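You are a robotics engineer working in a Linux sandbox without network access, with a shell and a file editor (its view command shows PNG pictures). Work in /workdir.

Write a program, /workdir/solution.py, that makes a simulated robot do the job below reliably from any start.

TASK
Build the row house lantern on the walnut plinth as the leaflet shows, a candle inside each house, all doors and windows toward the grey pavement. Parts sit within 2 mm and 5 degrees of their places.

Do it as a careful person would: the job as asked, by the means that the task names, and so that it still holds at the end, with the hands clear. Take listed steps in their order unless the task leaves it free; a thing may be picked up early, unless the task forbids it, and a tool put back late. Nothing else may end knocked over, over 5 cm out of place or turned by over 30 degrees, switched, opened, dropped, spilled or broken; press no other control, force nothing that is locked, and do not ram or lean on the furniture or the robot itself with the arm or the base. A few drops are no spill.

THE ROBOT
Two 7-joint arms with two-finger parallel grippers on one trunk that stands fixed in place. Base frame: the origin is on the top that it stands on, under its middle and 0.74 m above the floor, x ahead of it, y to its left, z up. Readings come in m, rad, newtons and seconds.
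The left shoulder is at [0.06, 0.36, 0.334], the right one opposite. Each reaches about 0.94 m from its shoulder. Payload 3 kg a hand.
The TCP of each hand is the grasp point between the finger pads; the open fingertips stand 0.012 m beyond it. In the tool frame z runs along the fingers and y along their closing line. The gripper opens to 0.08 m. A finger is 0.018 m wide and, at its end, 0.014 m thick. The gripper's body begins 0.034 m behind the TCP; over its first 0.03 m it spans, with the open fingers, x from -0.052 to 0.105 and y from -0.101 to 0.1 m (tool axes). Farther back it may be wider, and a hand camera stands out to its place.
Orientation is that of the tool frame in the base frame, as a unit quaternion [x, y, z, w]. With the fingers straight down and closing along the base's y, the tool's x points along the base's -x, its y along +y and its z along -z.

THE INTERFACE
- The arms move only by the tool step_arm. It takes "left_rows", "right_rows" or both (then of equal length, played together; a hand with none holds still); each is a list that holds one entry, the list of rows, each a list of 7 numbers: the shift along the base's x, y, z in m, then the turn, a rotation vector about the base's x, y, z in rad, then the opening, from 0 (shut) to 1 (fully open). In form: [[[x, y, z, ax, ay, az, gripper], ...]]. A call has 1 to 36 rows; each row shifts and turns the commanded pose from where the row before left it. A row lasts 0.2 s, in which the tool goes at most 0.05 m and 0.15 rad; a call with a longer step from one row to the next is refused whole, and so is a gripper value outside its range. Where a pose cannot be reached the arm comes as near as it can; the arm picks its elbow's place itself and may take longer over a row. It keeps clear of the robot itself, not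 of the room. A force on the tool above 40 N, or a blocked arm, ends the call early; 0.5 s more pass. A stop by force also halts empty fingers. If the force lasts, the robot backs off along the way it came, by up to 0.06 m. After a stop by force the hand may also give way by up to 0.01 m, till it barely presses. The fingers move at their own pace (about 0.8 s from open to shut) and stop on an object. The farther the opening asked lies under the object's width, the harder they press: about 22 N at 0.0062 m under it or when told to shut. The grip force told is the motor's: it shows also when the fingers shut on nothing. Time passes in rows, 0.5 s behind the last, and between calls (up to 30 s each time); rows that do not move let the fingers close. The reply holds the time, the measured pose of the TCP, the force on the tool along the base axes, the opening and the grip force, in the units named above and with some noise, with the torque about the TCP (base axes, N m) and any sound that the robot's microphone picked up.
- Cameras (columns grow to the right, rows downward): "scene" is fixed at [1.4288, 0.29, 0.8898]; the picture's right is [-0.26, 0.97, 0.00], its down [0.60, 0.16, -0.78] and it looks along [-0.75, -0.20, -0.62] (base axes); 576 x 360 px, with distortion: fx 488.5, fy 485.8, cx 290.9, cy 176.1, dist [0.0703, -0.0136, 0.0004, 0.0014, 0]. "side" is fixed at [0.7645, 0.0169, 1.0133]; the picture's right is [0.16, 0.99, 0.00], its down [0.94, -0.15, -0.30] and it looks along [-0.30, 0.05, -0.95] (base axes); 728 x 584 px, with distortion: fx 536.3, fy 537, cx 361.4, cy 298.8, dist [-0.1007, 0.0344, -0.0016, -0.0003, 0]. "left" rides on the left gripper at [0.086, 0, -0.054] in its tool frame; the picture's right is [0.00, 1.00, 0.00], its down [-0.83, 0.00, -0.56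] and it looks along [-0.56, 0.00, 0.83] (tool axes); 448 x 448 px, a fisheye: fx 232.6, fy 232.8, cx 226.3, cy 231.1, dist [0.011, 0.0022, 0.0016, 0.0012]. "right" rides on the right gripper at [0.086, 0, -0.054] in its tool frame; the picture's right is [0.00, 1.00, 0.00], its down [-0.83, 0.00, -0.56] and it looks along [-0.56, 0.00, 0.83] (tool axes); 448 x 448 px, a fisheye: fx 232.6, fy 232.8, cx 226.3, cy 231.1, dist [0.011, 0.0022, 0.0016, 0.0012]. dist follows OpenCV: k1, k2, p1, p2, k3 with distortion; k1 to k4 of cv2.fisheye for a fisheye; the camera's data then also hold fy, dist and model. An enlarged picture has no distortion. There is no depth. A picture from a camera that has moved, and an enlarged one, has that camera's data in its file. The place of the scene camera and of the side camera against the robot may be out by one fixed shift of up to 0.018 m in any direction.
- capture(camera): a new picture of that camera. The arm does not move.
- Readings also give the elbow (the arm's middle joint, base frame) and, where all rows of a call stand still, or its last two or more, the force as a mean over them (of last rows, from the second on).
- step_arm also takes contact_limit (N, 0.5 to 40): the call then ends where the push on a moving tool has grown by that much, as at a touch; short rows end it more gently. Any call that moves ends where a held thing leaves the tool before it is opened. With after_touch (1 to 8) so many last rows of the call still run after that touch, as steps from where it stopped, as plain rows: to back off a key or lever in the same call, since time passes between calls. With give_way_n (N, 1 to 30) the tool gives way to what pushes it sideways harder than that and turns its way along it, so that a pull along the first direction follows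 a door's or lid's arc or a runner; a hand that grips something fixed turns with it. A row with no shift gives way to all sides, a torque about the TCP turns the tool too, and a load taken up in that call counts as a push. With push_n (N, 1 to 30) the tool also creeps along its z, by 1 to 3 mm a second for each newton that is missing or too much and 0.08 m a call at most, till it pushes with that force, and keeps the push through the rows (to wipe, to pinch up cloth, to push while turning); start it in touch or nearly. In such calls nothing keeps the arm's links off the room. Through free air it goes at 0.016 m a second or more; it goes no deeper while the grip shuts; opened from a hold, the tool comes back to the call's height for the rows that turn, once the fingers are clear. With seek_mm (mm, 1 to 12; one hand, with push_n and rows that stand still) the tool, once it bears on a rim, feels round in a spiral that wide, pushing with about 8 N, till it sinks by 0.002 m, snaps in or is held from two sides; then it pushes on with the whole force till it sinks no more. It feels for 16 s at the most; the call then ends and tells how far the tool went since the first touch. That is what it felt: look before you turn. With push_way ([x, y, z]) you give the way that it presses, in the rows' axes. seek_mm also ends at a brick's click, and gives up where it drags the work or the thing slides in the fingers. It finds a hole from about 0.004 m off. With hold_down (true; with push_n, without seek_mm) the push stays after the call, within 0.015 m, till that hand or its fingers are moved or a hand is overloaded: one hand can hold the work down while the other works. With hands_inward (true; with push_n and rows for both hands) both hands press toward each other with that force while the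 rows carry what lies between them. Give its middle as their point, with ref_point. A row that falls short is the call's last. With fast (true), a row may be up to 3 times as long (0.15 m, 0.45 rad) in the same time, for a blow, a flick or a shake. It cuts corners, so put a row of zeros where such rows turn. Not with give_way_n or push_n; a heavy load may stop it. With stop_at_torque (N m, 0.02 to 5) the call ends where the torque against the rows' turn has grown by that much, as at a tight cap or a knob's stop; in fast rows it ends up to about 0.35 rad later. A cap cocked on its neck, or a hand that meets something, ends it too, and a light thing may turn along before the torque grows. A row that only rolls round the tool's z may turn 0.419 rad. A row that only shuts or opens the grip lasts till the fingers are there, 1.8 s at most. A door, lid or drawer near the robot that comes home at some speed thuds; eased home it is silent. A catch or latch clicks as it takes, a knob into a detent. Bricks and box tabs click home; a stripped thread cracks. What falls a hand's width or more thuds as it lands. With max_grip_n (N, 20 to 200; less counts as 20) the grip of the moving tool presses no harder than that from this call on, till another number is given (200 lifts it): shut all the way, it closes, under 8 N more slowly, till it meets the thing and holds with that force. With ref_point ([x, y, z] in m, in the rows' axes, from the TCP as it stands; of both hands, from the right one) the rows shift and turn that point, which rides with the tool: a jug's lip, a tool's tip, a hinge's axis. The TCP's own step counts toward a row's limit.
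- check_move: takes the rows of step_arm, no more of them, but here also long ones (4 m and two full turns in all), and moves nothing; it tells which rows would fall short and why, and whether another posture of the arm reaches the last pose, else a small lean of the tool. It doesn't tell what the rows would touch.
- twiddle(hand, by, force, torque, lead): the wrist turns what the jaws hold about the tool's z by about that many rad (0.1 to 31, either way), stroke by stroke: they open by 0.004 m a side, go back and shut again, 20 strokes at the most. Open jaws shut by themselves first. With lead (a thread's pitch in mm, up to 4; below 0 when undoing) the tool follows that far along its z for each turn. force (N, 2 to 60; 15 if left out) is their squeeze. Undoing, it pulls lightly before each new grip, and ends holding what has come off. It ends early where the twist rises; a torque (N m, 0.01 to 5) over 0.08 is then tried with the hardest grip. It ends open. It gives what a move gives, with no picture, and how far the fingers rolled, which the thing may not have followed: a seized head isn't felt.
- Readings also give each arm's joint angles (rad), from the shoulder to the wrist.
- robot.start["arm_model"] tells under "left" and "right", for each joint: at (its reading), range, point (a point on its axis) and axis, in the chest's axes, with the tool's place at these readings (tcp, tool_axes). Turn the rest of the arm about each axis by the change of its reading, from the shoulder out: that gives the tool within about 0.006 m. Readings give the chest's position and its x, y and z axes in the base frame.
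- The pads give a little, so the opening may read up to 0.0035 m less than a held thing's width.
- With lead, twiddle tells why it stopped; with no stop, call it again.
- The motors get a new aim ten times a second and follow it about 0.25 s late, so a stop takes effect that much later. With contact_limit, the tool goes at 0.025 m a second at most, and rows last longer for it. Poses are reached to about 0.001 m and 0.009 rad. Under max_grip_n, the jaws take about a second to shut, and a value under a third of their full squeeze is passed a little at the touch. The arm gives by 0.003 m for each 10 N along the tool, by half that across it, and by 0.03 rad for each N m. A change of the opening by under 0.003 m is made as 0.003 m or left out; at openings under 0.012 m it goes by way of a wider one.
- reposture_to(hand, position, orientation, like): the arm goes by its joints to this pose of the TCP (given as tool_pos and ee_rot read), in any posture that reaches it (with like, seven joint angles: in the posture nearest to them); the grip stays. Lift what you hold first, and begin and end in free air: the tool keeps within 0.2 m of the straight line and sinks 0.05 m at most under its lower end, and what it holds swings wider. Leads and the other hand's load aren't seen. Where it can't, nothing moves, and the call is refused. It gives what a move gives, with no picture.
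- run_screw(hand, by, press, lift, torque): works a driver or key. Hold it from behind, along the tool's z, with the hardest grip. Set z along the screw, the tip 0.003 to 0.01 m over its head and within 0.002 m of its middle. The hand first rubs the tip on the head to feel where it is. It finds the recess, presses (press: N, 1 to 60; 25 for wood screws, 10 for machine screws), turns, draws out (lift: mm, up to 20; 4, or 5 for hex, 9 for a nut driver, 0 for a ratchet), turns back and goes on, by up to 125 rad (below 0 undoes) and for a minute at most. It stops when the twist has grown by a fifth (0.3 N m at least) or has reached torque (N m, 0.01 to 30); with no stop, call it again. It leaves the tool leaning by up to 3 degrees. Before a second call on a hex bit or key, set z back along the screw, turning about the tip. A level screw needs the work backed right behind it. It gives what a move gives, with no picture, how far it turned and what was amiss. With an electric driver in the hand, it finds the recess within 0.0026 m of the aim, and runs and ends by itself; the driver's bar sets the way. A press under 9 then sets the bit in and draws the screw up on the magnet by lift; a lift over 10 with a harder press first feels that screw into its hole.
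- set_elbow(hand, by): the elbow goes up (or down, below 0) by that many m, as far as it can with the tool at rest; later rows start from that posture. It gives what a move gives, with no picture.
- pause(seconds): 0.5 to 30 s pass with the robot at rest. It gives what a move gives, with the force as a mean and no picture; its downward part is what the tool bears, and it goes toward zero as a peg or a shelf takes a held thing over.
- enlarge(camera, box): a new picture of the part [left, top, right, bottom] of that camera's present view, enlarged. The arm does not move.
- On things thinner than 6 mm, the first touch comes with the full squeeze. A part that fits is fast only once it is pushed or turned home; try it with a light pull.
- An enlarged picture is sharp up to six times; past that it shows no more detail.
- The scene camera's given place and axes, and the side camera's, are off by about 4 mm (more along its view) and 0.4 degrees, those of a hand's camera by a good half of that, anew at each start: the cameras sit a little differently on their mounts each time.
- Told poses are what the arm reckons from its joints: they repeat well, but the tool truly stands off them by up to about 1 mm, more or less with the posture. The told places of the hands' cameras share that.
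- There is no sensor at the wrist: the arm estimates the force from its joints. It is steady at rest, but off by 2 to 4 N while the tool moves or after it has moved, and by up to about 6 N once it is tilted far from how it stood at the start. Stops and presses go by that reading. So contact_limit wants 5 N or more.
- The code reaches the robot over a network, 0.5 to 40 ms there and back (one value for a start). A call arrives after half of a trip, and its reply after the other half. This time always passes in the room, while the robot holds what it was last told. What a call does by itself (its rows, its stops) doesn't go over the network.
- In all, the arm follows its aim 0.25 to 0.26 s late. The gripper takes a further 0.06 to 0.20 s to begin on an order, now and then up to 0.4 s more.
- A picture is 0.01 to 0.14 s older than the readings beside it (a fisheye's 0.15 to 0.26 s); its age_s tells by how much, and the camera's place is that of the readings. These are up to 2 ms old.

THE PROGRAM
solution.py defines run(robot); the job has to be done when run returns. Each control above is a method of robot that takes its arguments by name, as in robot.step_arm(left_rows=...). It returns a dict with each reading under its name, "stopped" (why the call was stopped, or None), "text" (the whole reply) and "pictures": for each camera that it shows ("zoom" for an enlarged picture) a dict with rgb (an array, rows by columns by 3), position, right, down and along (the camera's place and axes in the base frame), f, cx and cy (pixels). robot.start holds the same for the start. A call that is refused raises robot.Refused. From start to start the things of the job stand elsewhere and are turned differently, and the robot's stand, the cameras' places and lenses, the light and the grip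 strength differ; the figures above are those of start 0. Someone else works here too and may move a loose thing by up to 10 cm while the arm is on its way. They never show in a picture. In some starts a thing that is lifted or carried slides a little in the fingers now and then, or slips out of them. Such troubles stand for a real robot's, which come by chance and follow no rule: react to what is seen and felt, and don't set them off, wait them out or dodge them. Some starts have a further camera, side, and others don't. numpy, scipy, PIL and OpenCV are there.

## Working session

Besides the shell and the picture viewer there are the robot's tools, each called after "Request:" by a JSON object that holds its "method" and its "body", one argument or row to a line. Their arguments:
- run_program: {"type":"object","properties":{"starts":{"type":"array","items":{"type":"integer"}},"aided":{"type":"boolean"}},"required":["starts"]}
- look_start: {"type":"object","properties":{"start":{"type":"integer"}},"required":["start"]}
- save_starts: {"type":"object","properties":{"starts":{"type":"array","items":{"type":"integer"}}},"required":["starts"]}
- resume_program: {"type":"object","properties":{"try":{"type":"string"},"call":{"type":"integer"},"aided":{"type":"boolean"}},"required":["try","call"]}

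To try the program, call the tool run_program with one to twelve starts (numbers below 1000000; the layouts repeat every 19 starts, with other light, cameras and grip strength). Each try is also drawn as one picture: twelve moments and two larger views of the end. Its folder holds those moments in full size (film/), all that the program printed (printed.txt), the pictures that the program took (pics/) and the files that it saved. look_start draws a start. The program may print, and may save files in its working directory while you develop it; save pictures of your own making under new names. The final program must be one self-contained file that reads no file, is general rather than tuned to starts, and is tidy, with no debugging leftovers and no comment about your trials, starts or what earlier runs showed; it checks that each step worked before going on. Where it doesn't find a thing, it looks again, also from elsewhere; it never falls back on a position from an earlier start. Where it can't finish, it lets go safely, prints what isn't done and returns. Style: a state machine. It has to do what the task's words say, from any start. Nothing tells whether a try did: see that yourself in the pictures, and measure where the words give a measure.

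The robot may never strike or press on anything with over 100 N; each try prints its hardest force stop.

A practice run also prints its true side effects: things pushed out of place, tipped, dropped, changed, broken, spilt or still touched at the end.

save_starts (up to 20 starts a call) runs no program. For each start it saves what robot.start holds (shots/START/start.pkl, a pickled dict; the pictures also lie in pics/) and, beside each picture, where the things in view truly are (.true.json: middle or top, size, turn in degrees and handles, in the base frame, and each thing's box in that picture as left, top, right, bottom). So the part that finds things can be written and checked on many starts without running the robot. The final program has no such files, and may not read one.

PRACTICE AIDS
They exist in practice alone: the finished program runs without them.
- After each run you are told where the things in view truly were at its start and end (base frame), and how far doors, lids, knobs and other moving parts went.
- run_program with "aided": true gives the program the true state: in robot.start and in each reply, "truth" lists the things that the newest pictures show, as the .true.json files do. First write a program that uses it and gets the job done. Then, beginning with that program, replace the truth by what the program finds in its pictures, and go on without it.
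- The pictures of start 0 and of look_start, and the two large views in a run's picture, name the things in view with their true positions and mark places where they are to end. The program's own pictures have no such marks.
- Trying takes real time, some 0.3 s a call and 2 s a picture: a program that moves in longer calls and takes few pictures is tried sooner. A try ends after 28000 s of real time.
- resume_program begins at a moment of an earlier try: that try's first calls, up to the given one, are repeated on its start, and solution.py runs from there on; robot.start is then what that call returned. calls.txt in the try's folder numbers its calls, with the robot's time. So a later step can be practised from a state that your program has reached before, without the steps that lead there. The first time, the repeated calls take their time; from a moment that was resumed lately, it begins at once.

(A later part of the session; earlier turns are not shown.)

```bash
cd /workdir/dev; cat src/p6_find.py src/p7_plan.py
```

```text
# ---------------------------------------------------------------- finding things

WORK_MIDDLE, WORK_REACH = np.array([0.42, 0.05, 0]), 0.5
CERTAIN, SURE, LIKELY, FAINT = 0.65, 0.5, 0.4, 0.3


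def look_alikes(kind):
    storeys = [GROUND.get(kind.paint), UPPER.get(kind.paint)]
    return storeys if kind in storeys else [kind]


def rivals(thing):
    """The other readings of a thing: as each of its look-alikes, and with each side as its front."""
    kind = thing.kind
    for other, angle in itertools.product(look_alikes(kind), () if kind.spun or kind is LEAFLET else range(0, 360, 90)):
        rotation = thing.frame[:3, :3] @ turn(angle * DEG * Z)
        yield Thing(other.shape, pose(thing.centre - rotation @ other.shape.centre, rotation), other)


def best(fits):
    return max(fits, key=lambda fit: fit.evidence)


def best_views(pictures, point, radius, covers, count=2):
    """The pictures that show most of a ball round a point."""
    ball = point + square(0.7 * radius, 2)
    shares = np.array([picture.shows(ball, covers).mean() for picture in pictures])
    return [pictures[i] for i in np.argsort(-shares, kind='stable')[:count] if shares[i] > max(0.2, shares.max() / 2)]


def tilts(kind):
    """Turns that put each side and corner of a part downward; its two halves count as alike."""
    for slope in np.arange(0, 181, 15) * DEG:
        count = 1 if kind.spun else max(1, round(12 * np.sin(slope)))
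        yield from (turn(slope * Y) @ turn(k * np.pi / count * Z) for k in range(count))


class Scene:
    """All that is known to stand on the table."""

    def __init__(self, fixtures):
        self.fixtures, self.things = fixtures, []

    def all(self, *kinds):
        return [thing for thing in self.things if thing.kind in kinds]

    def others(self, *things):
        return self.fixtures + [thing for thing in self.things if thing not in things]

    def floor(self, points):
        """The height of what a part would stand on at these points."""
        heights = np.zeros(points.shape[:-1])
        for thing in self.all(TRAY, PLINTH):
            inside = (np.abs(carry(inverse(thing.frame), points))[..., :2] < thing.shape.half[:2]).all(-1)
            heights[inside] = (TRAY_FLOOR if thing.kind is TRAY else SLAB) * MM
        return heights

    def resting(self, kind, rotation, spot):
        """A thing of a kind that lies in this turn with its middle over a spot."""
        height = self.floor(spot) * bool(kind.pads) - (kind.shape.vertices @ rotation[2]).min()
        return Thing(kind.shape, pose([*(spot - rotation @ kind.shape.centre)[:2], height], rotation), kind)

    def grounded(self, thing):
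        """The thing set down on what is under it, unless it is so far above that something else must bear it."""
        corners = carry(thing.frame, thing.shape.vertices)
        gap = (corners[:, 2] - self.floor(corners)).min()
        return thing.at(shifted(thing.frame, -gap * Z)) if abs(gap) < 4 * MM else thing

    def spots(self, kind, pictures, covers):
        """The free spots where the pictures show a blob of a kind's paint, the likeliest first."""
        step = max(4 * MM, kind.shape.radius / 12)
        count = int(WORK_REACH / step)
        grid = square(count * step, count) + WORK_MIDDLE + (4 * MM + kind.shape.half[2] * (0.5 if kind is LEAFLET else 1.2)) * Z
        votes, views = np.zeros((2, len(grid)), np.float32)
        for picture in pictures:
            shown = picture.shows(grid, covers)
            if shown.any():
                votes[shown] += sample(picture.painted(kind.paint), picture.project(grid[shown])[0])
                views[shown] += 1
        share = (votes / np.maximum(views, 1)).reshape(2 * count + 1, -1)
        near, far = (cv2.GaussianBlur(share, (0, 0), k * kind.shape.half[:2].max() / step) for k in (0.55, 1.4))
        heat = near - 0.9 * far
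        peaks = np.flatnonzero((heat == cv2.dilate(heat, np.ones((5, 5)))) & (heat > 0.04))
        solids = [thing for thing in covers if thing.kind not in (TRAY, PLINTH)]
        return [spot for spot in grid[peaks[np.argsort(-heat.flat[peaks])]] if clearance(solids, spot[None]) > 6 * MM]

    def examine(self, kind, spot, pictures, covers):
        """The best fit near a spot for a thing that stands upright, turned any way."""
        size = kind.shape.radius
        reach, steps = max(0.6 * size, 16 * MM), 1 if kind.spun else 40 if size > 0.1 else 36
        shifts = square(reach, 7)
        shifts[:, 2] = (self.floor(spot + shifts) - self.floor(spot)) * bool(kind.pads)
        frames = [self.resting(kind, turn(k * 2 * np.pi / steps * Z) @ kind.stand, spot).frame for k in range(steps)]

        def settled(thing, play):
            thing = self.resting(thing.kind, thing.frame[:3, :3], thing.centre)
            return Fit.of(settle(thing, pictures, covers, play), pictures, covers)

        guesses = matches(Thing(kind.shape, frames[0], kind), frames, shifts, pictures, covers, reach / 11)
        fit = best(settled(guess, reach / 4) for guess in itertools.islice(guesses, 4))
        return fit if fit.edges < 0.6 * LIKELY else best([fit] + [settled(rival, 5 * MM) for rival in rivals(fit.thing)])

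    def examine_freely(self, kind, spot, pictures, covers):
        """The best fit near a spot, in pictures from two sides, for a part that may lie or lean any way."""
        reach, fits = max(0.6 * kind.shape.radius, 16 * MM), []
        frames = [self.resting(kind, turn(angle * DEG * Z) @ tilt, spot).frame
                  for tilt in tilts(kind) for angle in range(0, 360, 15)]

        def settled(thing):
            return Fit.of(settle_freely(thing, pictures, covers), pictures, covers)

        for picture in pictures:
            guesses = matches(Thing(kind.shape, frames[0], kind), frames, square(reach, 7), [picture], covers,
                              reach / 11, apart=30 * DEG)
            for guess in itertools.islice(guesses, 8):
                depths = np.arange(-15, 36, 2)[:, None] * MM * unit(picture.eye - guess.centre)
                fits.append(settled(sweep(guess, [guess.frame], depths, pictures, covers, 2 * MM)))
        fit = best(fits + [settled(rival) for rival in rivals(best(fits).thing)])
        return replace(fit, thing=self.grounded(fit.thing))

    def candidates(self, kind, pictures, count):
        """The fits for an upright thing of a kind at so many of the likeliest free spots."""
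        for spot in self.spots(kind, pictures, self.others())[:count]:
            views = best_views(pictures, spot, kind.shape.radius, self.others(), 2 if kind.pads else 3)
            if views:
                yield self.examine(kind, spot, views, self.others())

    def search(self, kind, pictures, wanted, bar):
        """Adds up to so many things that look like a kind and are not yet known."""
        enough, doubtful = len(self.things) + wanted, []
        for fit in self.candidates(kind, pictures, wanted + 7) if wanted > 0 else ():
            self.admit(fit) if fit.edges > SURE else doubtful.append(fit)
            if len(self.things) == enough:
                return
        for fit in sorted(doubtful, key=lambda fit: -fit.edges):
            if len(self.things) < enough and fit.edges > bar:
                self.admit(fit)

    def recheck(self, things, pictures, bar=LIKELY):
        """Forgets those of the things that pictures no longer show in their places."""
        for thing in things:
            covers = self.others(thing)
            views = best_views(pictures, thing.centre, thing.shape.radius, covers)
            if views and Fit.of(settle(thing, views, covers, 3 * MM), views, covers).edges < bar:
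                self.things.remove(thing)

    def admit(self, fit):
        """Takes a fit for a thing if it is well seen and stands clear of the known ones."""
        thing = fit.thing
        if fit.seen > 3 * thing.shape.radius and fit.paint > (0.3 if thing.kind.pads else 0.1):
            solids = [other for other in self.things if other.kind is not TRAY or not thing.kind.pads]
            if clearance(solids, carry(thing.frame, thing.shape.hull[::3])) > -3.5 * MM:
                self.things.append(thing)

    def free_spots(self, part, near, count=4):
        """Level spots amid the things on the table where a part has most room, close to a point."""
        corners = np.concatenate([carry(thing.frame, thing.shape.vertices) for thing in self.things])
        outline = cv2.convexHull(np.float32(corners[corners[:, 2] < 20 * MM, :2]))
        grid = square(0.4, 20) + near * (1, 1, 0)
        grid = grid[[cv2.pointPolygonTest(outline, point[:2].tolist(), True) > 30 * MM for point in grid]]
        heights = self.floor(grid[:, None] + square(part.shape.radius, 2))
        grid = grid[(np.ptp(heights, axis=1) == 0) & (heights[:, 0] < SLAB * MM)]
        room = np.min([thing.distance(grid + 15 * MM * Z, 0.12) for thing in self.others(part) if thing.kind is not TRAY], 0)
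        spots = []
        for i in np.argsort(0.2 * length(grid - near) - room):
            if room[i] > part.shape.radius + 5 * MM and all(length(grid[i] - spot) > 0.09 for spot in spots):
                spots.append(grid[i])
        return spots[:count]
# ---------------------------------------------------------------- planning grips

FINE_LEAN, ROUGH_LEAN, TUMBLE = 62 * DEG, 78 * DEG, 30 * DEG
MARGINS, AMPLE = ((6 * MM, 0.0), (3.5 * MM, 1.0), (2 * MM, 2.5)), 3 * MM


@dataclass(eq=False)
class Grip:
    """How the fingers hold a part: the tool's pose in the part's frame."""
    kind: Kind
    frame: np.ndarray
    width: float
    cost: float = 0.0

    @property
    def load(self):
        return Thing(self.kind.shape, inverse(self.frame), self.kind)


def grips(kind):
    for rank, (axis, shift, height) in enumerate(kind.pads):
        centre = np.array([shift, 0, height] if axis else [0, shift, height]) * MM
        for azimuth in (0,) if kind.spun else (0, 180) if axis else (90, -90):
            for tilt in range(-180, 180, 10):
                rotation = hand_turn(azimuth * DEG, tilt * DEG)
                seen_end_on = kind.spun and 10 < tilt < 110
                yield Grip(kind, pose(centre - PAD_CENTRE * rotation[:, 2], rotation), kind.widths[axis],
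                           0.6 * rank + 5 * seen_end_on)


def spins(kind, frame):
    """The poses in which a part is just as it is in this one."""
    if not kind.spun:
        return [frame]
    first = np.arctan2(frame[2, 1], frame[2, 0]) if lean(frame) > 10 * DEG else -heading(frame)
    return [frame @ pose(rotation=turn((first + angle * DEG) * Z)) for angle in range(0, 360, 12)]


def releases(part):
    """The leans and heights at which a part may be let go so that it settles more upright, the gentlest first."""
    corners = part.shape.vertices
    steep = 0.85 * np.arctan2(corners[corners[:, 2] < 1 * MM, 0].max(), part.shape.centre[2])
    ways = ((0, 0), (steep / 2, 0), (steep, 0), (steep, 20 * MM), (np.pi / 2, 0), (np.pi / 2, 20 * MM))
    return [(angle, rise) for angle, rise in ways if angle < max(lean(part.frame) - TUMBLE, DEG)]


def hovers(tool):
    """Poses above one of the tool from which the camera sees past a held part to where it goes."""
    tilt = np.arcsin(tool[2, 0])
    back = np.clip(60 * MM * np.tan(min(37 * DEG + tilt, 80 * DEG)), 0, 80 * MM) * level(hand_azimuth(tool))
    return [shifted(tool, rise * MM * Z - share * back) for rise in (60, 80, 110, 150) for share in (1, 0.5, 1.5, 0)]


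@dataclass
class Errand:
    """A part and the poses that it may be put in.

    A final errand takes the part to its place; a retreat only frees the hand.
    """
    part: Thing
    goals: list
    final: bool = False
    retreat: bool = False

    @property
    def most_lean(self):
        return FINE_LEAN if self.final else ROUGH_LEAN


@dataclass(eq=False)
class Stance:
    """The hand on a part at one end of a transfer."""
    planner: 'Planner'
    grip: Grip
    frame: np.ndarray
    cost: float

    @property
    def tool(self):
        return self.frame @ self.grip.frame

    @cached_property
    def opening(self):
        """The widest gap for which the fingers have room, with the cost of its tightness; or None."""
        for margin, cost in MARGINS:
            gap = self.grip.width + 2 * margin
            points = carry(self.tool, hand_points(gap))
            room = clearance(self.planner.things, points, reach=AMPLE)
            if room > 0.45 * margin and clearance([self.grip.load.at(self.frame)], points, reach=AMPLE) > 0.45 * margin:
                return gap, cost + 1.5 * (AMPLE - room) / MM
        return None

    @property
    def gap(self):
        return self.opening[0]

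    @cached_property
    def way(self):
        return self.planner.way_to(self.tool, self.gap)

    @cached_property
    def is_allowed(self):
        return self.planner.allows(self.way)

    def amend(self, planner, frame, leeway):
        """Takes a newly measured pose but keeps the gap; tells whether the hand still gets there."""
        self.frame = frame
        self.way = planner.way_to(self.tool, self.gap, leeway=leeway)
        return self.way is not None and planner.allows(self.way)


def cheapest(options):
    """Those of the options (tuples of stances) that the hand has room for and the arm a way to, by cost."""
    queue = [(sum(stance.cost for stance in option), i, False) for i, option in enumerate(options)]
    heapq.heapify(queue)
    while queue:
        cost, i, measured = heapq.heappop(queue)
        if not measured and all(stance.opening for stance in options[i]):
            heapq.heappush(queue, (cost + sum(stance.opening[1] for stance in options[i]), i, True))
        elif measured and all(stance.way for stance in options[i]):
            yield options[i]


class Planner:
    """Finds grips and ways for one arm among things.

    Given a posture, it supposes the arm to be in it.  With some whim, it tries other stances than the best.
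    """

    def __init__(self, arm, things, posture=None, whim=0):
        self.arm, self.things, self.supposed = arm, things + [TABLE], posture is not None
        self.whim, self.dice = min(whim, 3), np.random.default_rng(whim)
        self.joints = arm.easy_posture(*posture) if self.supposed else arm.joints
        self.tool = arm.chain(self.joints)[0] if self.supposed else arm.tool

    def way_to(self, tool, gap, **limits):
        return self.arm.route(self.joints, self.tool, tool, self.things, gap, self.arm.load, **limits)

    def leads_on(self, way, tool, stance, load):
        """Whether a stance can be taken from a pose of the tool at the end of a way."""
        return self.arm.route(way.posture, tool, stance.tool, self.things, stance.gap, load) is not None

    def allows(self, way):
        return self.supposed or self.arm.can_drive(way.poses)

    def visit(self, tools, ceiling, then):
        """A way to the first of these poses that has room round it and leads on to a given stance, or None."""
        arm = self.arm
        points = bulk_points(arm.gap, arm.load)
        for tool in tools:
            if arm.reaches(tool) and sweeps_clear(self.things, [tool], points, LINK_ROOM):
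                way = self.way_to(tool, arm.gap, ceiling=ceiling)
                if way and (then is None or self.leads_on(way, tool, then, arm.load)) and self.allows(way):
                    return way
        return None

    def stances(self, grip, frames, most_lean):
        for frame in frames:
            tool = frame @ grip.frame
            tilt, roll = np.pi - lean(tool), abs(tool[2, 1])
            if tilt < most_lean and roll < 0.5 and (HAND_CORNERS @ tool[2, :3]).min() > -tool[2, 3] and self.arm.reaches(tool):
                twist = abs(wrapped(hand_azimuth(tool) - self.arm.bearing(tool[:3, 3])))
                cost = grip.cost / 2 + tilt / (20 * DEG) + 10 * roll + 0.2 * twist
                yield Stance(self, grip, frame, cost + self.whim * self.dice.random() / 2)

    def transfer(self, errand):
        """The best stances for taking up an errand's part and putting it at one of its goals, or None."""
        starts, options = spins(errand.part.kind, errand.part.frame), []
        for grip in grips(errand.part.kind):
            picks = list(self.stances(grip, starts, ROUGH_LEAN))
            options += itertools.product(picks, self.stances(grip, errand.goals, errand.most_lean) if picks else ())
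        for pick, put in itertools.islice(cheapest(options), 60):
            if self.leads_on(pick.way, pick.tool, put, pick.grip.load) and pick.is_allowed and put.is_allowed:
                return pick, put
        return None

    def delivery(self, grip, errand):
        """The best stance for putting the held part at one of an errand's goals, and a way to above it; or None."""
        options = [(put,) for put in self.stances(grip, errand.goals, errand.most_lean)]
        for put, in itertools.islice(cheapest(options), 60):
            way = self.visit(hovers(put.tool), LOOSE, put)
            if way and put.is_allowed:
                return put, way
        return None


# ---------------------------------------------------------------- the leaflet's steps

@dataclass(eq=False)
class Step:
    """One part's place in the plinth's frame, its panel on the leaflet and the step just under it."""
    panel: int
    kind: Kind
    place: np.ndarray
    under: 'Step' = None

    def __str__(self):
        return f'the {self.kind.name} of panel {self.panel}'

    @property
    def support(self):
        """The step that this one mates with; None for the plinth."""
        return self.under if self.under and self.under.kind is not CANDLE else None

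    def rests_on(self, other):
        return self.under is not None and (self.under is other or self.under.rests_on(other))


def leaflet_steps():
    steps, tops = [], {}

    def add(panel, kind, house, x=0, y=0, z=0):
        place = pose(np.array([(house - 1) * PITCH + x, ROW + y, SLAB + z]) * MM)
        tops[house] = Step(panel, kind, place, tops.get(house))
        steps.append(tops[house])

    eaves = GROUND_HEIGHT + UPPER_HEIGHT
    for house in range(3):
        add(2, CANDLE, house, z=DISC)
    for panel, kinds, height in ((3, GROUND, 0), (4, UPPER, GROUND_HEIGHT)):
        for house, paint in enumerate(COLOURS):
            add(panel, kinds[paint], house, z=height)
    add(5, UPPER['teal'], 1, z=eaves)
    add(6, GABLE, 0, z=eaves)
    add(6, MANSARD, 2, z=eaves)
    add(6, FLAT, 1, z=eaves + UPPER_HEIGHT)
    add(7, CHIMNEY, 2, *MANSARD_PEG + eaves * Z)
    add(7, CHIMNEY, 1, *FLAT_PEG + (eaves + UPPER_HEIGHT) * Z)
    return steps + [Step(8, TREE, pose(np.array(where) * MM)) for where in TREE_PEGS]
```

```bash
cd /workdir/dev; sed -n 1,300p src/p8_job.py
```

```text
# ---------------------------------------------------------------- the job

PARKED = {'left': 45 * DEG, 'right': -110 * DEG}
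# Each survey's stations: their distance and bearings from the left arm, the hand's twist and the view's slope.
SURVEYS = ((0.48, (2, -24, -50, -76), 0, 22), (0.52, (12, -16, -44, -70), -60, 12), (0.5, (-6, -32, -58, -80), 50, 30))
TILES = [(right, down) for right in (-0.25, 0.25) for down in (-0.37, 0.14)]
# Views of the plinth that calibrate a camera: azimuth from the arm's bearing, slope, distance.
CALIBRATION = ((-5, 40, 0.3), (-50, 25, 0.45), (-95, 30, 0.2), (175, 30, 0.3), (85, 10, 0.22))
# Azimuths to look from, the best first: any side, those that show a front or a back, and those across a first view.
SIDES = np.array([0, 40, -40, 90, -90, 135, -135, 180])
FRONT_VIEWS = np.array([0, 30, -30, 180, 150, 210, 55, -55, 90, -90])
CROSS_VIEWS = np.array([70, -70, 110, -110, 40, -40, 180])
SEARCH_ORDER = (GROUND['teal'], GROUND['yellow'], GROUND['red'], FLAT, GABLE, MANSARD, TREE, CANDLE, CHIMNEY)
MOST_SETBACKS, MOST_SURVEYS = 10, 24
# How far off a part is left: if more is to be built on it, if nothing is, if it has been built on, and at the most.
BEARING, TOPMOST, COVERED, TOLERANCE = 1.1 * MM, 1.5 * MM, 1.8 * MM, 2 * MM
RISE_LIMIT, TURN_LIMIT = 2.2 * MM, 3 * DEG
# How much of the joints' play is used to keep a house plumb.
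LIP_PLAY, PEG_PLAY, TURN_PLAY = 0.6 * MM, 0.2 * MM, 0.8 * DEG


class State(Enum):
    SURVEY = auto()
    CALIBRATE = auto()
    TAKE_STOCK = auto()
    CHOOSE = auto()
    INSPECT = auto()
    PLAN = auto()
    APPROACH = auto()
    GRASP = auto()
    TRANSPORT = auto()
    SEAT = auto()
    RELEASE = auto()
    VERIFY = auto()
    MEASURE = auto()
    PUT_BACK = auto()
    RECOVER = auto()
    FINISH = auto()
    DONE = auto()


def mismatch(thing, frame):
    """By how much a thing's middle is beside and above where a pose would put it, and turned from that."""
    shift, rotation = thing.centre - thing.at(frame).centre, frame[:3, :3].T @ thing.frame[:3, :3]
    return length(shift[:2]), shift[2], lean(rotation) if thing.kind.spun else length(turn_between(np.eye(3), rotation))


class Builder:
    """The state machine.  Each state has a method of its name, which returns the next state."""

    def __init__(self, robot):
        self.robot = robot
        self.arms = [Arm(robot, 'left'), Arm(robot, 'right')]
        self.cameras = {arm: Camera(arm) for arm in self.arms}
        self.scene = Scene([MAST] + [arm.pedestal for arm in self.arms])
        self.steps, self.setbacks = leaflet_steps(), Counter()
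        self.inspected, self.placed, self.verified, self.measured = set(), {}, set(), True
        self.surveys, self.fruitless, self.wides, self.tiles = 0, 0, [], []
        self.plinth, self.seatings = Thing(PLINTH.shape, np.eye(4), PLINTH), 0
        self.arm = self.step = self.part = self.errand = self.stance = None

    def run(self):
        state = State.SURVEY
        while state is not State.DONE:
            try:
                state = getattr(self, state.name.lower())()
            except (Halted, self.robot.Refused) as trouble:
                state = self.setback(trouble, State.RECOVER)
                if self.setbacks[self.step] > 2 * MOST_SETBACKS:
                    state = State.FINISH

    # -- helpers

    @property
    def camera(self):
        return self.cameras[self.arm]

    def setback(self, reason, state):
        self.setbacks[self.step] += 1
        print(f'Setback with {self.step or "the survey"}: {reason}')
        return state

    def use(self, arm):
        """Parks the other arm, so that this one has the table to itself."""
        if arm is not self.arm:
            other, = set(self.arms) - {arm}
            other.stand(PARKED[other.name])
            if self.arm:
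                arm.stand(0)
            self.arm = arm

    def solve(self, task, point, without=None):
        """A planner's answer to a task; the arm takes another posture if only that gives one."""
        things, whim = self.scene.others(without), self.setbacks[self.step]
        answer = task(Planner(self.arm, things, None, whim))
        for posture in self.arm.postures(point):
            if not answer and task(Planner(self.arm, things, posture, whim)):
                self.arm.stand(*posture)
                answer = task(Planner(self.arm, things, None, whim))
        return answer

    def go_to(self, tools, ceiling=LOOSE, then=None):
        """Brings the hand to rest at the first of these poses that it can reach, and from there a given stance."""
        way = tools and self.solve(lambda planner: planner.visit(tools, ceiling, then), tools[0][:3, 3])
        if way:
            self.arm.drive(way.poses)
            self.arm.settle()
        return bool(way)

    def look_at(self, thing, azimuths, slopes=(35, 22), margin=25 * MM):
        """A close picture of a thing from the first of the azimuths that gives a free view, or None."""
        camera, covers = self.camera, self.scene.others(thing)
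        top = carry(thing.frame, thing.shape.hull[::5])
        top = top[top[:, 2] > thing.centre[2]]

        def is_free(tool):
            eye = (tool @ camera.mount)[:3, 3]
            return np.any([cover.hides(eye, top) for cover in covers], axis=0).mean() < 0.35

        tools = (camera.viewpoint(thing.centre, azimuth, slope * DEG, distance)
                 for azimuth in azimuths for distance in (0.24, 0.33, 0.44) for slope in slopes)
        if self.go_to(list(filter(is_free, tools))):
            return camera.picture_of(thing.centre, thing.shape.radius + margin)
        return None

    def scrutinise(self, part):
        """The best reading of a loose part from near by, in doubt from two sides; None if there is no view."""
        front = self.arm.bearing(part.centre) if part.kind.spun else np.arctan2(*-part.frame[1::-1, 1])
        picture, covers = self.look_at(part, front + FRONT_VIEWS * DEG), self.scene.others(part)
        fit = picture and self.scene.examine(part.kind, part.centre, [picture], covers)
        if fit and fit.edges < CERTAIN:
            second = self.look_at(part, hand_azimuth(self.arm.tool) + CROSS_VIEWS * DEG)
            return self.scene.examine_freely(part.kind, part.centre, [picture, second] if second else [picture], covers)
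        return fit

    def missing(self, kind):
        """How many parts that look like a kind are still to be found."""
        return max(0, sum(step.kind in look_alikes(kind) for step in self.steps) - len(self.scene.all(*look_alikes(kind))))

    def refit(self, thing, picture, reach, firmness=CLOSE_UP):
        covers = self.scene.others(thing)
        return Fit.of(settle(thing, [picture], covers, reach, firmness), [picture], covers)

    def above(self, step):
        """The steps whose parts stand over that of a step, from below."""
        return [other for other in self.steps if other in self.placed and other.rests_on(step)]

    def build(self, without=None):
        """The plinth and the parts that show on it as one thing, and those parts."""
        parts = [self.plinth] + [part for step, part in self.placed.items()
                                 if part is not without and not (step.kind is CANDLE and self.above(step))]
        lofts = [(carry(inverse(self.plinth.frame) @ part.frame, rings), paints)
                 for part in parts for rings, paints in part.shape.lofts]
        shape = Shape(lofts, 3 * MM)
        return Thing(shape, self.plinth.frame, Kind('build', shape, PLINTH.paint)), parts

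    def move_build(self, frame):
        """Puts the plinth level at a pose, and with it all that is built on it."""
        change = levelled(frame) @ inverse(self.plinth.frame)
        for thing in self.placed.values():
            thing.frame = change @ thing.frame
        self.plinth.frame = levelled(frame)

    def follow_build(self, picture, without=None):
        """Measures the build in a picture; tells whether it is there."""
        whole, parts = self.build(without)
        covers = self.scene.others(*parts)
        fit = Fit.of(settle(whole, [picture], covers, 4 * MM, CLOSE_UP), [picture], covers)
        if fit.edges > LIKELY:
            self.move_build(fit.thing.frame)
        return fit.edges > LIKELY

    def gauge(self, pictures):
        """The plinth and each part that shows on it, with how it stands in pictures from several sides."""
        whole, parts = self.build()
        return dict(zip(parts, adjust(self.camera, whole, parts, pictures, self.scene.others(*parts))))

    def is_amiss(self, step, found, limit):
        """Whether a step's part is found too far off its place."""
        shift, rise, angle = mismatch(found, self.plinth.frame @ step.place)
        return shift > limit or rise > RISE_LIMIT or angle > TURN_LIMIT

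    def redo(self, step, found):
        """Takes a step up again whose part is found off its place."""
        shift, _, angle = mismatch(found, self.plinth.frame @ step.place)
        self.step, self.part = step, self.placed[step]
        self.part.frame = found.frame
        self.verified.discard(step)
        return self.setback(f'it is {shift / MM:.1f} mm and {angle / DEG:.1f} degrees off', State.PLAN)

    def forget(self, part):
        """Takes a part off the table's map and off the build."""
        self.scene.things.remove(part)
        self.placed = {step: thing for step, thing in self.placed.items() if thing is not part}
        self.verified &= set(self.placed)

    def lose(self, part, reason):
        self.forget(part)
        return self.setback(reason, State.SURVEY)

    def holds(self):
        return self.arm.load is not None and self.arm.gap > self.stance.grip.width / 2

    def stagings(self, part, lies, rise=0.0):
        """Poses for putting a part down on free spots, lying in one of some ways."""
        return [shifted(self.scene.resting(part.kind, turn(angle * DEG * Z) @ lie, spot).frame, rise * Z)
                for spot in self.scene.free_spots(part, self.plinth.centre) for lie in lies for angle in range(0, 360, 45)]

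    def clearings(self, thing, reach):
        """Errands that take away the loose parts within reach of a thing, the nearest first."""
        loose = [other for other in self.scene.things if other.kind.pads and other not in self.placed.values()]
        distances = {other: thing.distance(other.centre[None], reach)[0] for other in loose}
        for other in sorted(loose, key=distances.get):
            if distances[other] < reach and (other is not self.part or thing is self.part):
                yield Errand(other, self.stagings(other, [other.frame[:3, :3]]))

    def errands(self):
        """What may be done to get the step's part to its place, the most direct first."""
        part = self.part
        if self.above(self.step):
            top = self.placed[self.above(self.step)[-1]]
            yield Errand(top, self.stagings(top, [top.kind.stand]))
            return
        if part.kind.spun or lean(part.frame) < TUMBLE:
            yield Errand(part, spins(part.kind, self.plinth.frame @ self.step.place), final=True)
        yield from self.clearings(self.plinth, 40 * MM)
        for angle, rise in releases(part):
            axes = (Y, -Y, X, -X)[:1 if angle == 0 else 2 if part.kind.spun else 4]
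            yield Errand(part, self.stagings(part, [turn(angle * axis) for axis in axes], rise))
        yield from self.clearings(part, 80 * MM)

    # -- the states

    def survey(self):
        """Looks over the table from above and finds the plinth, the leaflet and the trays."""
        if self.surveys == MOST_SURVEYS:
            return State.FINISH
        self.use(self.arms[0])
        camera, scene = self.camera, self.scene
        radius, bearings, twist, slope = SURVEYS[self.surveys % len(SURVEYS)]
        self.surveys, self.wides, self.tiles = self.surveys + 1, [], []
        for bearing in bearings:
            target = self.arm.base + radius * level(bearing * DEG)
            if self.go_to([camera.viewpoint(target, (bearing + twist + more) * DEG, slope * DEG, 0.5)
                           for more in (0, -30, 30, -60, 60, 90, -90, 120)], UNSEEN):
                self.wides.append(camera.enlarge((0, 0), 0.64))
                self.tiles += [camera.enlarge(direction, 0.293) for direction in TILES]
        if not self.wides:
            raise Halted('no station can be reached')
        if camera.gains is None:
            camera.balance(self.wides, square(0.3, 30) + WORK_MIDDLE)
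        scene.recheck(scene.all(PLINTH), self.wides, SURE)
        if not scene.all(PLINTH):
            self.find_plinth()
        scene.recheck(scene.all(LEAFLET, TRAY), self.wides, FAINT)
        for kind, count in ((LEAFLET, 1), (TRAY, 2)):
            scene.search(kind, self.wides, count - len(scene.all(kind)), LIKELY)
        if not (scene.all(PLINTH) and scene.all(LEAFLET)):
            return State.SURVEY
        return State.TAKE_STOCK if camera.calibrated else State.CALIBRATE

    def find_plinth(self):
        """Searches for the plinth; what is built on it goes with it."""
        kind, scene = self.build()[0].kind, Scene(self.scene.fixtures + self.scene.all(LEAFLET))
        scene.search(kind, self.wides, 1, FAINT)
        for found in scene.things:
            self.move_build(found.frame)
            self.scene.things.append(self.plinth)

    def calibrate(self):
        """Looks at the plinth from all sides to learn how the camera sits on the hand."""
        camera, plinth, covers = self.camera, self.plinth, self.scene.others(self.plinth)
        bearing, pictures = self.arm.bearing(plinth.centre), []
        for azimuth, slope, distance in CALIBRATION:
            if self.go_to([camera.viewpoint(plinth.centre, bearing + (azimuth + more) * DEG, slope * DEG, distance + back)
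                           for back in (0, 0.08, 0.16) for more in (0, 25, -25)]):
                pictures.append(camera.enlarge((0, -0.04), 0.474))
        if camera.gains is None and pictures:
            camera.balance(pictures, square(0.2, 30) + plinth.frame[:3, 3])
        hull = carry(plinth.frame, plinth.shape.hull[::20])
        far = [picture for picture in self.wides + self.tiles
               if picture.camera is camera and picture.shows(hull, covers).mean() > 0.6]
        found = self.gauge(pictures + far)[plinth]
        if len(pictures) < 3 or min(Fit.of(found, [picture], covers, 1 * MM).edges for picture in pictures) < LIKELY:
            camera.error = np.eye(4)
            return self.setback('the views of the plinth do not agree', State.SURVEY)
        camera.calibrated = True
        self.move_build(found.frame)
        return State.TAKE_STOCK if self.arm is self.arms[0] else State.PLAN

    def take_stock(self):
        """Finds the loose parts in the survey's pictures; looks again from elsewhere if one is missing."""
        scene = self.scene
        for thing in scene.all(TRAY, LEAFLET):
            views = best_views(self.wides, thing.centre, thing.shape.radius, scene.others(thing), 3)
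            thing.frame = settle(thing, views, scene.others(thing), 5 * MM).frame
        scene.recheck([thing for thing in scene.things if thing.kind.pads and thing not in self.placed.values()], self.tiles)
        for kind in SEARCH_ORDER:
            scene.search(kind, self.tiles, self.missing(kind), SURE)
        for kind in filter(self.missing, SEARCH_ORDER):
```

```bash
cd /workdir/dev; sed -n 300,600p src/p8_job.py
```

```text
        for kind in filter(self.missing, SEARCH_ORDER):
            for far in scene.candidates(kind, self.tiles, self.missing(kind) + 4):
                near = self.scrutinise(far.thing)
                if near.edges > SURE if near else far.edges > LIKELY:
                    scene.admit(near or far)
                if not self.missing(kind):
                    break
        self.wides, self.tiles = [], []
        complete = len(scene.all(TRAY)) == 2 and not any(map(self.missing, SEARCH_ORDER))
        self.fruitless = 0 if complete else self.fruitless + 1
        if 0 < self.fruitless < len(SURVEYS):
            return State.SURVEY
        return State.MEASURE if self.placed else State.CHOOSE

    def choose(self):
        """Picks the leaflet's next step and a part for it."""
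        due = [step for step in self.steps if step not in self.verified]
        due = [step for step in due if step.panel == due[0].panel and self.setbacks[step] < MOST_SETBACKS]
        step = min(due, key=lambda step: self.setbacks[step] // 3, default=None)
        self.use(self.arms[0])
        if not self.measured and (step is None or step.panel > self.step.panel):
            return State.MEASURE
        if step is None:
            return State.FINISH
        self.step = step
        if step in self.placed:
            return State.VERIFY
        goal = carry(self.plinth.frame, step.place[:3, 3])
        parts = [thing for thing in self.scene.all(*look_alikes(step.kind)) if thing not in self.placed.values()]
        parts = [thing for thing in parts if thing.kind is step.kind] or [thing for thing in parts if thing not in self.inspected]
        if not parts:
            return self.setback('no such part is to be seen', State.SURVEY)
        parts.sort(key=lambda thing: length(thing.centre - goal))
        self.part = parts[self.setbacks[step] // 2 % len(parts)]
        return State.INSPECT

    def inspect(self):
        """Makes sure from near by what the part is, how it lies and where its front is."""
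        part = self.part
        for _ in range(3):
            fit = self.scrutinise(part)
            if fit is None:
                return State.PLAN
            if fit.edges < SURE or fit.paint < 0.25:
                return self.lose(part, 'the part has gone')
            shift, _, angle = mismatch(part, fit.thing.frame)
            part.shape, part.frame, part.kind = fit.thing.shape, fit.thing.frame, fit.thing.kind
            if shift < 10 * MM and angle < 20 * DEG:
                break
        self.inspected.add(part)
        return State.PLAN if part.kind is self.step.kind else self.setback('it is another part', State.CHOOSE)

    def plan(self):
        """Finds an errand for the part, and an arm and a grip for that errand."""
        for self.errand in self.errands():
            part = self.errand.part
            stances = self.solve(lambda planner: planner.transfer(self.errand), part.centre, part)
            if stances:
                self.stance = stances[0]
                return State.APPROACH
            other, = set(self.arms) - {self.arm}
            if any(Planner(other, self.scene.others(part), posture).transfer(self.errand)
                   for posture in other.postures(part.centre)) and self.setbacks[self.step] < MOST_SETBACKS:
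                self.use(other)
                return self.setback('it takes the other arm', State.PLAN if self.camera.calibrated else State.CALIBRATE)
        if self.step not in self.placed:
            self.forget(self.part)
        return self.setback('there is no way to grip it', State.SURVEY)

    def approach(self):
        """Stands off from the part, ready to grip, and measures it a last time."""
        part, tool = self.errand.part, self.stance.tool
        self.arm.order = self.stance.gap
        if not self.go_to([shifted(tool, away * MM * way) for away in (80, 110, 150) for way in (-tool[:3, 2], Z)],
                          then=self.stance):
            return self.setback('there is no room above the part', State.CHOOSE)
        picture = self.camera.picture_of(part.centre, part.shape.radius + 15 * MM)
        fit = self.refit(part, picture, 6 * MM, CLOSE_UP if lean(part.frame) < 1 * DEG else LYING)
        if fit.edges < SURE:
            return self.lose(part, 'the part has gone')
        part.frame = fit.thing.frame
        return State.GRASP

    def grasp(self):
        """Feels down round the part, shuts the fingers and checks what they hold."""
        arm, part, pick = self.arm, self.errand.part, self.stance
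        frame = min(spins(part.kind, part.frame), key=lambda frame: np.abs(frame - pick.frame).sum())
        if not pick.amend(Planner(arm, self.scene.others(part)), frame, 2.3 * MM):
            return self.setback('the grip no longer fits', State.CHOOSE)
        arm.drive(pick.way.lead)
        if arm.feel_down(pick.tool, 3 * MM) > 2.5 * MM:
            arm.lift(60 * MM)
            return self.setback('the hand met something', State.CHOOSE)
        arm.grip(0)
        if not -6 * MM < arm.gap - pick.grip.width < 2.5 * MM:
            arm.grip(max(pick.gap, arm.gap + 6 * MM))
            arm.lift(60 * MM)
            return self.setback('the fingers do not hold it', State.CHOOSE)
        arm.load, part.frame, self.seatings = pick.grip.load, frame, 0
        self.forget(part)
        return State.TRANSPORT

    def transport(self):
        """Carries the part to just above where it goes."""
        delivery = self.solve(lambda planner: planner.delivery(self.stance.grip, self.errand), self.plinth.centre)
        if not delivery:
            return self.setback('there is no way to carry it', State.PUT_BACK)
        self.stance, way = delivery
        self.arm.drive(way.poses)
        self.arm.settle()
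        return State.SEAT

    def seat(self):
        """Measures the held part and its support from one spot, then feels it down into place."""
        arm, camera, put, aim = self.arm, self.camera, self.stance, self.stance.frame
        held = arm.load.at(arm.tool @ arm.load.frame)
        fit = settle_held(held, camera.picture_of(held.centre, held.shape.radius + 12 * MM))
        if not self.holds():
            raise Halted('the part has left the fingers')
        if fit.edges > LIKELY:
            arm.load = held.at(inverse(arm.tool) @ fit.thing.frame)
        elif self.errand.final:
            return self.setback('the part sits oddly in the fingers', State.PUT_BACK)
        put.grip = Grip(held.kind, inverse(arm.load.frame), put.grip.width)
        if self.errand.final:
            aim = self.aim(aim)
            if aim is None:
                return self.setback('its support is not where it was', State.PUT_BACK)
        self.seatings += 1
        again = State.TRANSPORT if self.seatings < 3 else State.PUT_BACK
        if not put.amend(Planner(arm, self.scene.others()), aim, 1.2 * MM):
            return self.setback('there is no way down', again)
        arm.drive(put.way.lead)
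        if not self.errand.final:
            arm.feel_down(shifted(put.tool, -4 * MM * Z), 15 * MM)
        elif arm.feel_down(shifted(put.tool, 0.3 * MM * Z), 11 * MM) > 3 * MM:
            return self.setback('it does not go down', again)
        return State.RELEASE

    def aim(self, planned):
        """Where to seat the part: on its support, and within the joint's play toward the plinth's grid; or None."""
        step, picture = self.step, self.camera.picture_of(planned[:3, 3], 70 * MM)
        if not self.follow_build(picture):
            return None
        support = self.placed[step.support] if step.support else self.plinth
        fit = self.refit(support, picture, 0)
        if fit.edges < LIKELY:
            return None
        joint = inverse(step.support.place) @ step.place if step.support else step.place
        drift = inverse(support.frame @ joint) @ self.plinth.frame @ step.place
        play = PEG_PLAY if step.kind.spun else LIP_PLAY
        place = fit.thing.frame @ joint @ pose(np.clip(drift[:3, 3], -play, play) * (1, 1, 0),
                                               turn(np.clip(heading(drift), -TURN_PLAY, TURN_PLAY) * Z))
        return pose(place[:3, 3], planned[:3, :3]) if step.kind.spun else levelled(place)

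    def release(self):
        """Opens the fingers at the moment when the part is on its mark."""
        arm, part = self.arm, self.errand.part
        if self.errand.final:
            arm.trim(self.stance.tool)
            self.placed[self.step], self.measured = part, False
        arm.grip(self.stance.gap)
        arm.load, part.frame = None, self.stance.frame
        self.scene.things.append(part)
        if self.errand.final:
            return State.VERIFY
        return self.setback('a part is set aside', State.SURVEY if self.errand.retreat else State.CHOOSE)

    def verify(self):
        """Makes sure from near by that the step's part sits in its place; in doubt it looks from other sides."""
        step, part, fits = self.step, self.placed[self.step], []
        for aside in (0, 100, 100):
            picture = self.look_at(part, hand_azimuth(self.arm.tool) + (aside + SIDES) * DEG)
            if picture is None:
                return self.setback('it cannot be seen', State.SURVEY)
            if not self.follow_build(self.camera.picture_of((part.centre + self.plinth.centre) / 2, 0.13), part):
                return self.setback('the plinth is not where it was', State.SURVEY)
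            due, covers = self.plinth.frame @ step.place, self.scene.others(part)
            fit = Fit.of(settle(part.at(due), [picture], covers, 4 * MM), [picture], covers)
            if fit.edges < CERTAIN:
                crooked = Fit.of(settle_freely(settle(part, [picture], covers, 15 * MM), [picture], covers), [picture], covers)
                fit = crooked if crooked.edges > fit.edges + 0.15 and crooked.seen > 0.8 * fit.seen else fit
            fits.append(fit)
            if fit.edges > SURE and not self.is_amiss(step, fit.thing, 1.5 * TOLERANCE):
                break
        else:
            fit = best(fits)
        if fit.edges < LIKELY:
            self.verified.discard(step.under)
            return self.lose(part, 'it is not in its place')
        if self.is_amiss(step, fit.thing, 1.5 * TOLERANCE):
            return self.redo(step, fit.thing)
        self.verified.add(step)
        return State.CHOOSE

    def measure(self):
        """Measures each part against the plinth, from all sides so that the camera's faults cancel."""
        camera, middle, pictures = self.camera, carry(self.plinth.frame, 50 * MM * Z), []
        for azimuth in heading(self.plinth.frame) + np.array([-45, -135, 135, 45]) * DEG:
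            if self.go_to([camera.viewpoint(middle, azimuth + more * DEG, slope * DEG, distance)
                           for more in (0, 25, -25) for distance in (0.3, 0.36, 0.45) for slope in (50, 40, 28)]):
                pictures.append(camera.picture_of(middle, 0.145))
        error, fits = camera.error, {}
        for part, found in self.gauge(pictures).items():
            reverse = found.at(found.frame @ pose(rotation=turn(np.pi * Z)))
            fits[part] = best(Fit.of(reading, pictures, self.scene.others(part), 1 * MM) for reading in (found, reverse))
        camera.error = error
        if fits[self.plinth].edges < LIKELY:
            return self.setback('the plinth is not where it was', State.SURVEY)
        self.move_build(fits[self.plinth].thing.frame)
        shown = {step: fits[self.placed[step]].thing for step in self.steps if self.placed.get(step) in fits}
        for step, thing in shown.items():
            height = (self.plinth.frame @ step.place)[2, 3]
            self.placed[step].frame = levelled(shifted(thing.frame, (height - thing.frame[2, 3]) * Z))
            if fits[self.placed[step]].edges < LIKELY and not self.above(step):
                self.verified.discard(step)
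        for step, thing in shown.items():
            bears = any(other.support is step for other in self.steps)
            limit = (COVERED if self.above(step) else BEARING if bears else TOPMOST) + 0.15 * MM * self.setbacks[step]
            if self.setbacks[step] < MOST_SETBACKS and self.is_amiss(step, thing, min(limit, TOLERANCE)):
                return self.redo(step, thing)
        self.measured = True
        return State.CHOOSE

    def put_back(self):
        """Takes the held part back to where it came from or to a free spot; failing that, lets go of it."""
        if self.errand.retreat:
            self.let_go()
            return State.SURVEY
        part = self.errand.part
        origin = [part.frame] if self.scene.floor(part.centre) < SLAB * MM and lean(part.frame) < 2 * DEG else []
        self.errand = Errand(part, origin + self.stagings(part, [part.kind.stand, part.frame[:3, :3]]), retreat=True)
        return State.TRANSPORT

    def let_go(self):
        """Lowers what is held over a free spot until it rests, and opens the fingers."""
        arm = self.arm
        self.go_to([pose(spot + 90 * MM * Z, hand_turn(hand_azimuth(arm.tool) + side * DEG))
                    for spot in self.scene.free_spots(arm.load, arm.tool[:3, 3]) for side in SIDES])
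        arm.feel_down(shifted(arm.tool, -arm.tool[2, 3] * Z), 50 * MM)
        arm.grip(arm.gap + 10 * MM)
        arm.load = None

    def recover(self):
        """Gets the hand clear after a move went wrong."""
        arm = self.arm
        if arm is None:
            return State.SURVEY
        arm.settle()
        if self.holds():
            arm.lift(40 * MM)
            return State.PUT_BACK
        if arm.load and self.errand.final:
            part = arm.load.at(self.plinth.frame @ self.step.place)
            if length((arm.tool @ arm.load.frame - part.frame)[:2, 3]) < 15 * MM:
                self.scene.things.append(part)
                self.placed[self.step], self.measured = part, False
                arm.load = None
                arm.lift(60 * MM)
                return State.VERIFY
        arm.load = None
        arm.stand(*arm.postures(arm.tool[:3, 3])[0])
        return State.SURVEY

    def finish(self):
        """Leaves the hands empty and clear, and tells how far the job got."""
        try:
            if self.arm:
                if self.holds():
                    self.let_go()
                self.arm.stand(0)
        except (Halted, self.robot.Refused) as trouble:
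            print(f'The arm could not be parked: {trouble}')
        undone = [str(step) for step in self.steps if step not in self.verified]
        print('Not done: ' + ', '.join(undone) if undone else 'The lantern is built.')
        return State.DONE


def run(robot):
    Builder(robot).run()
```

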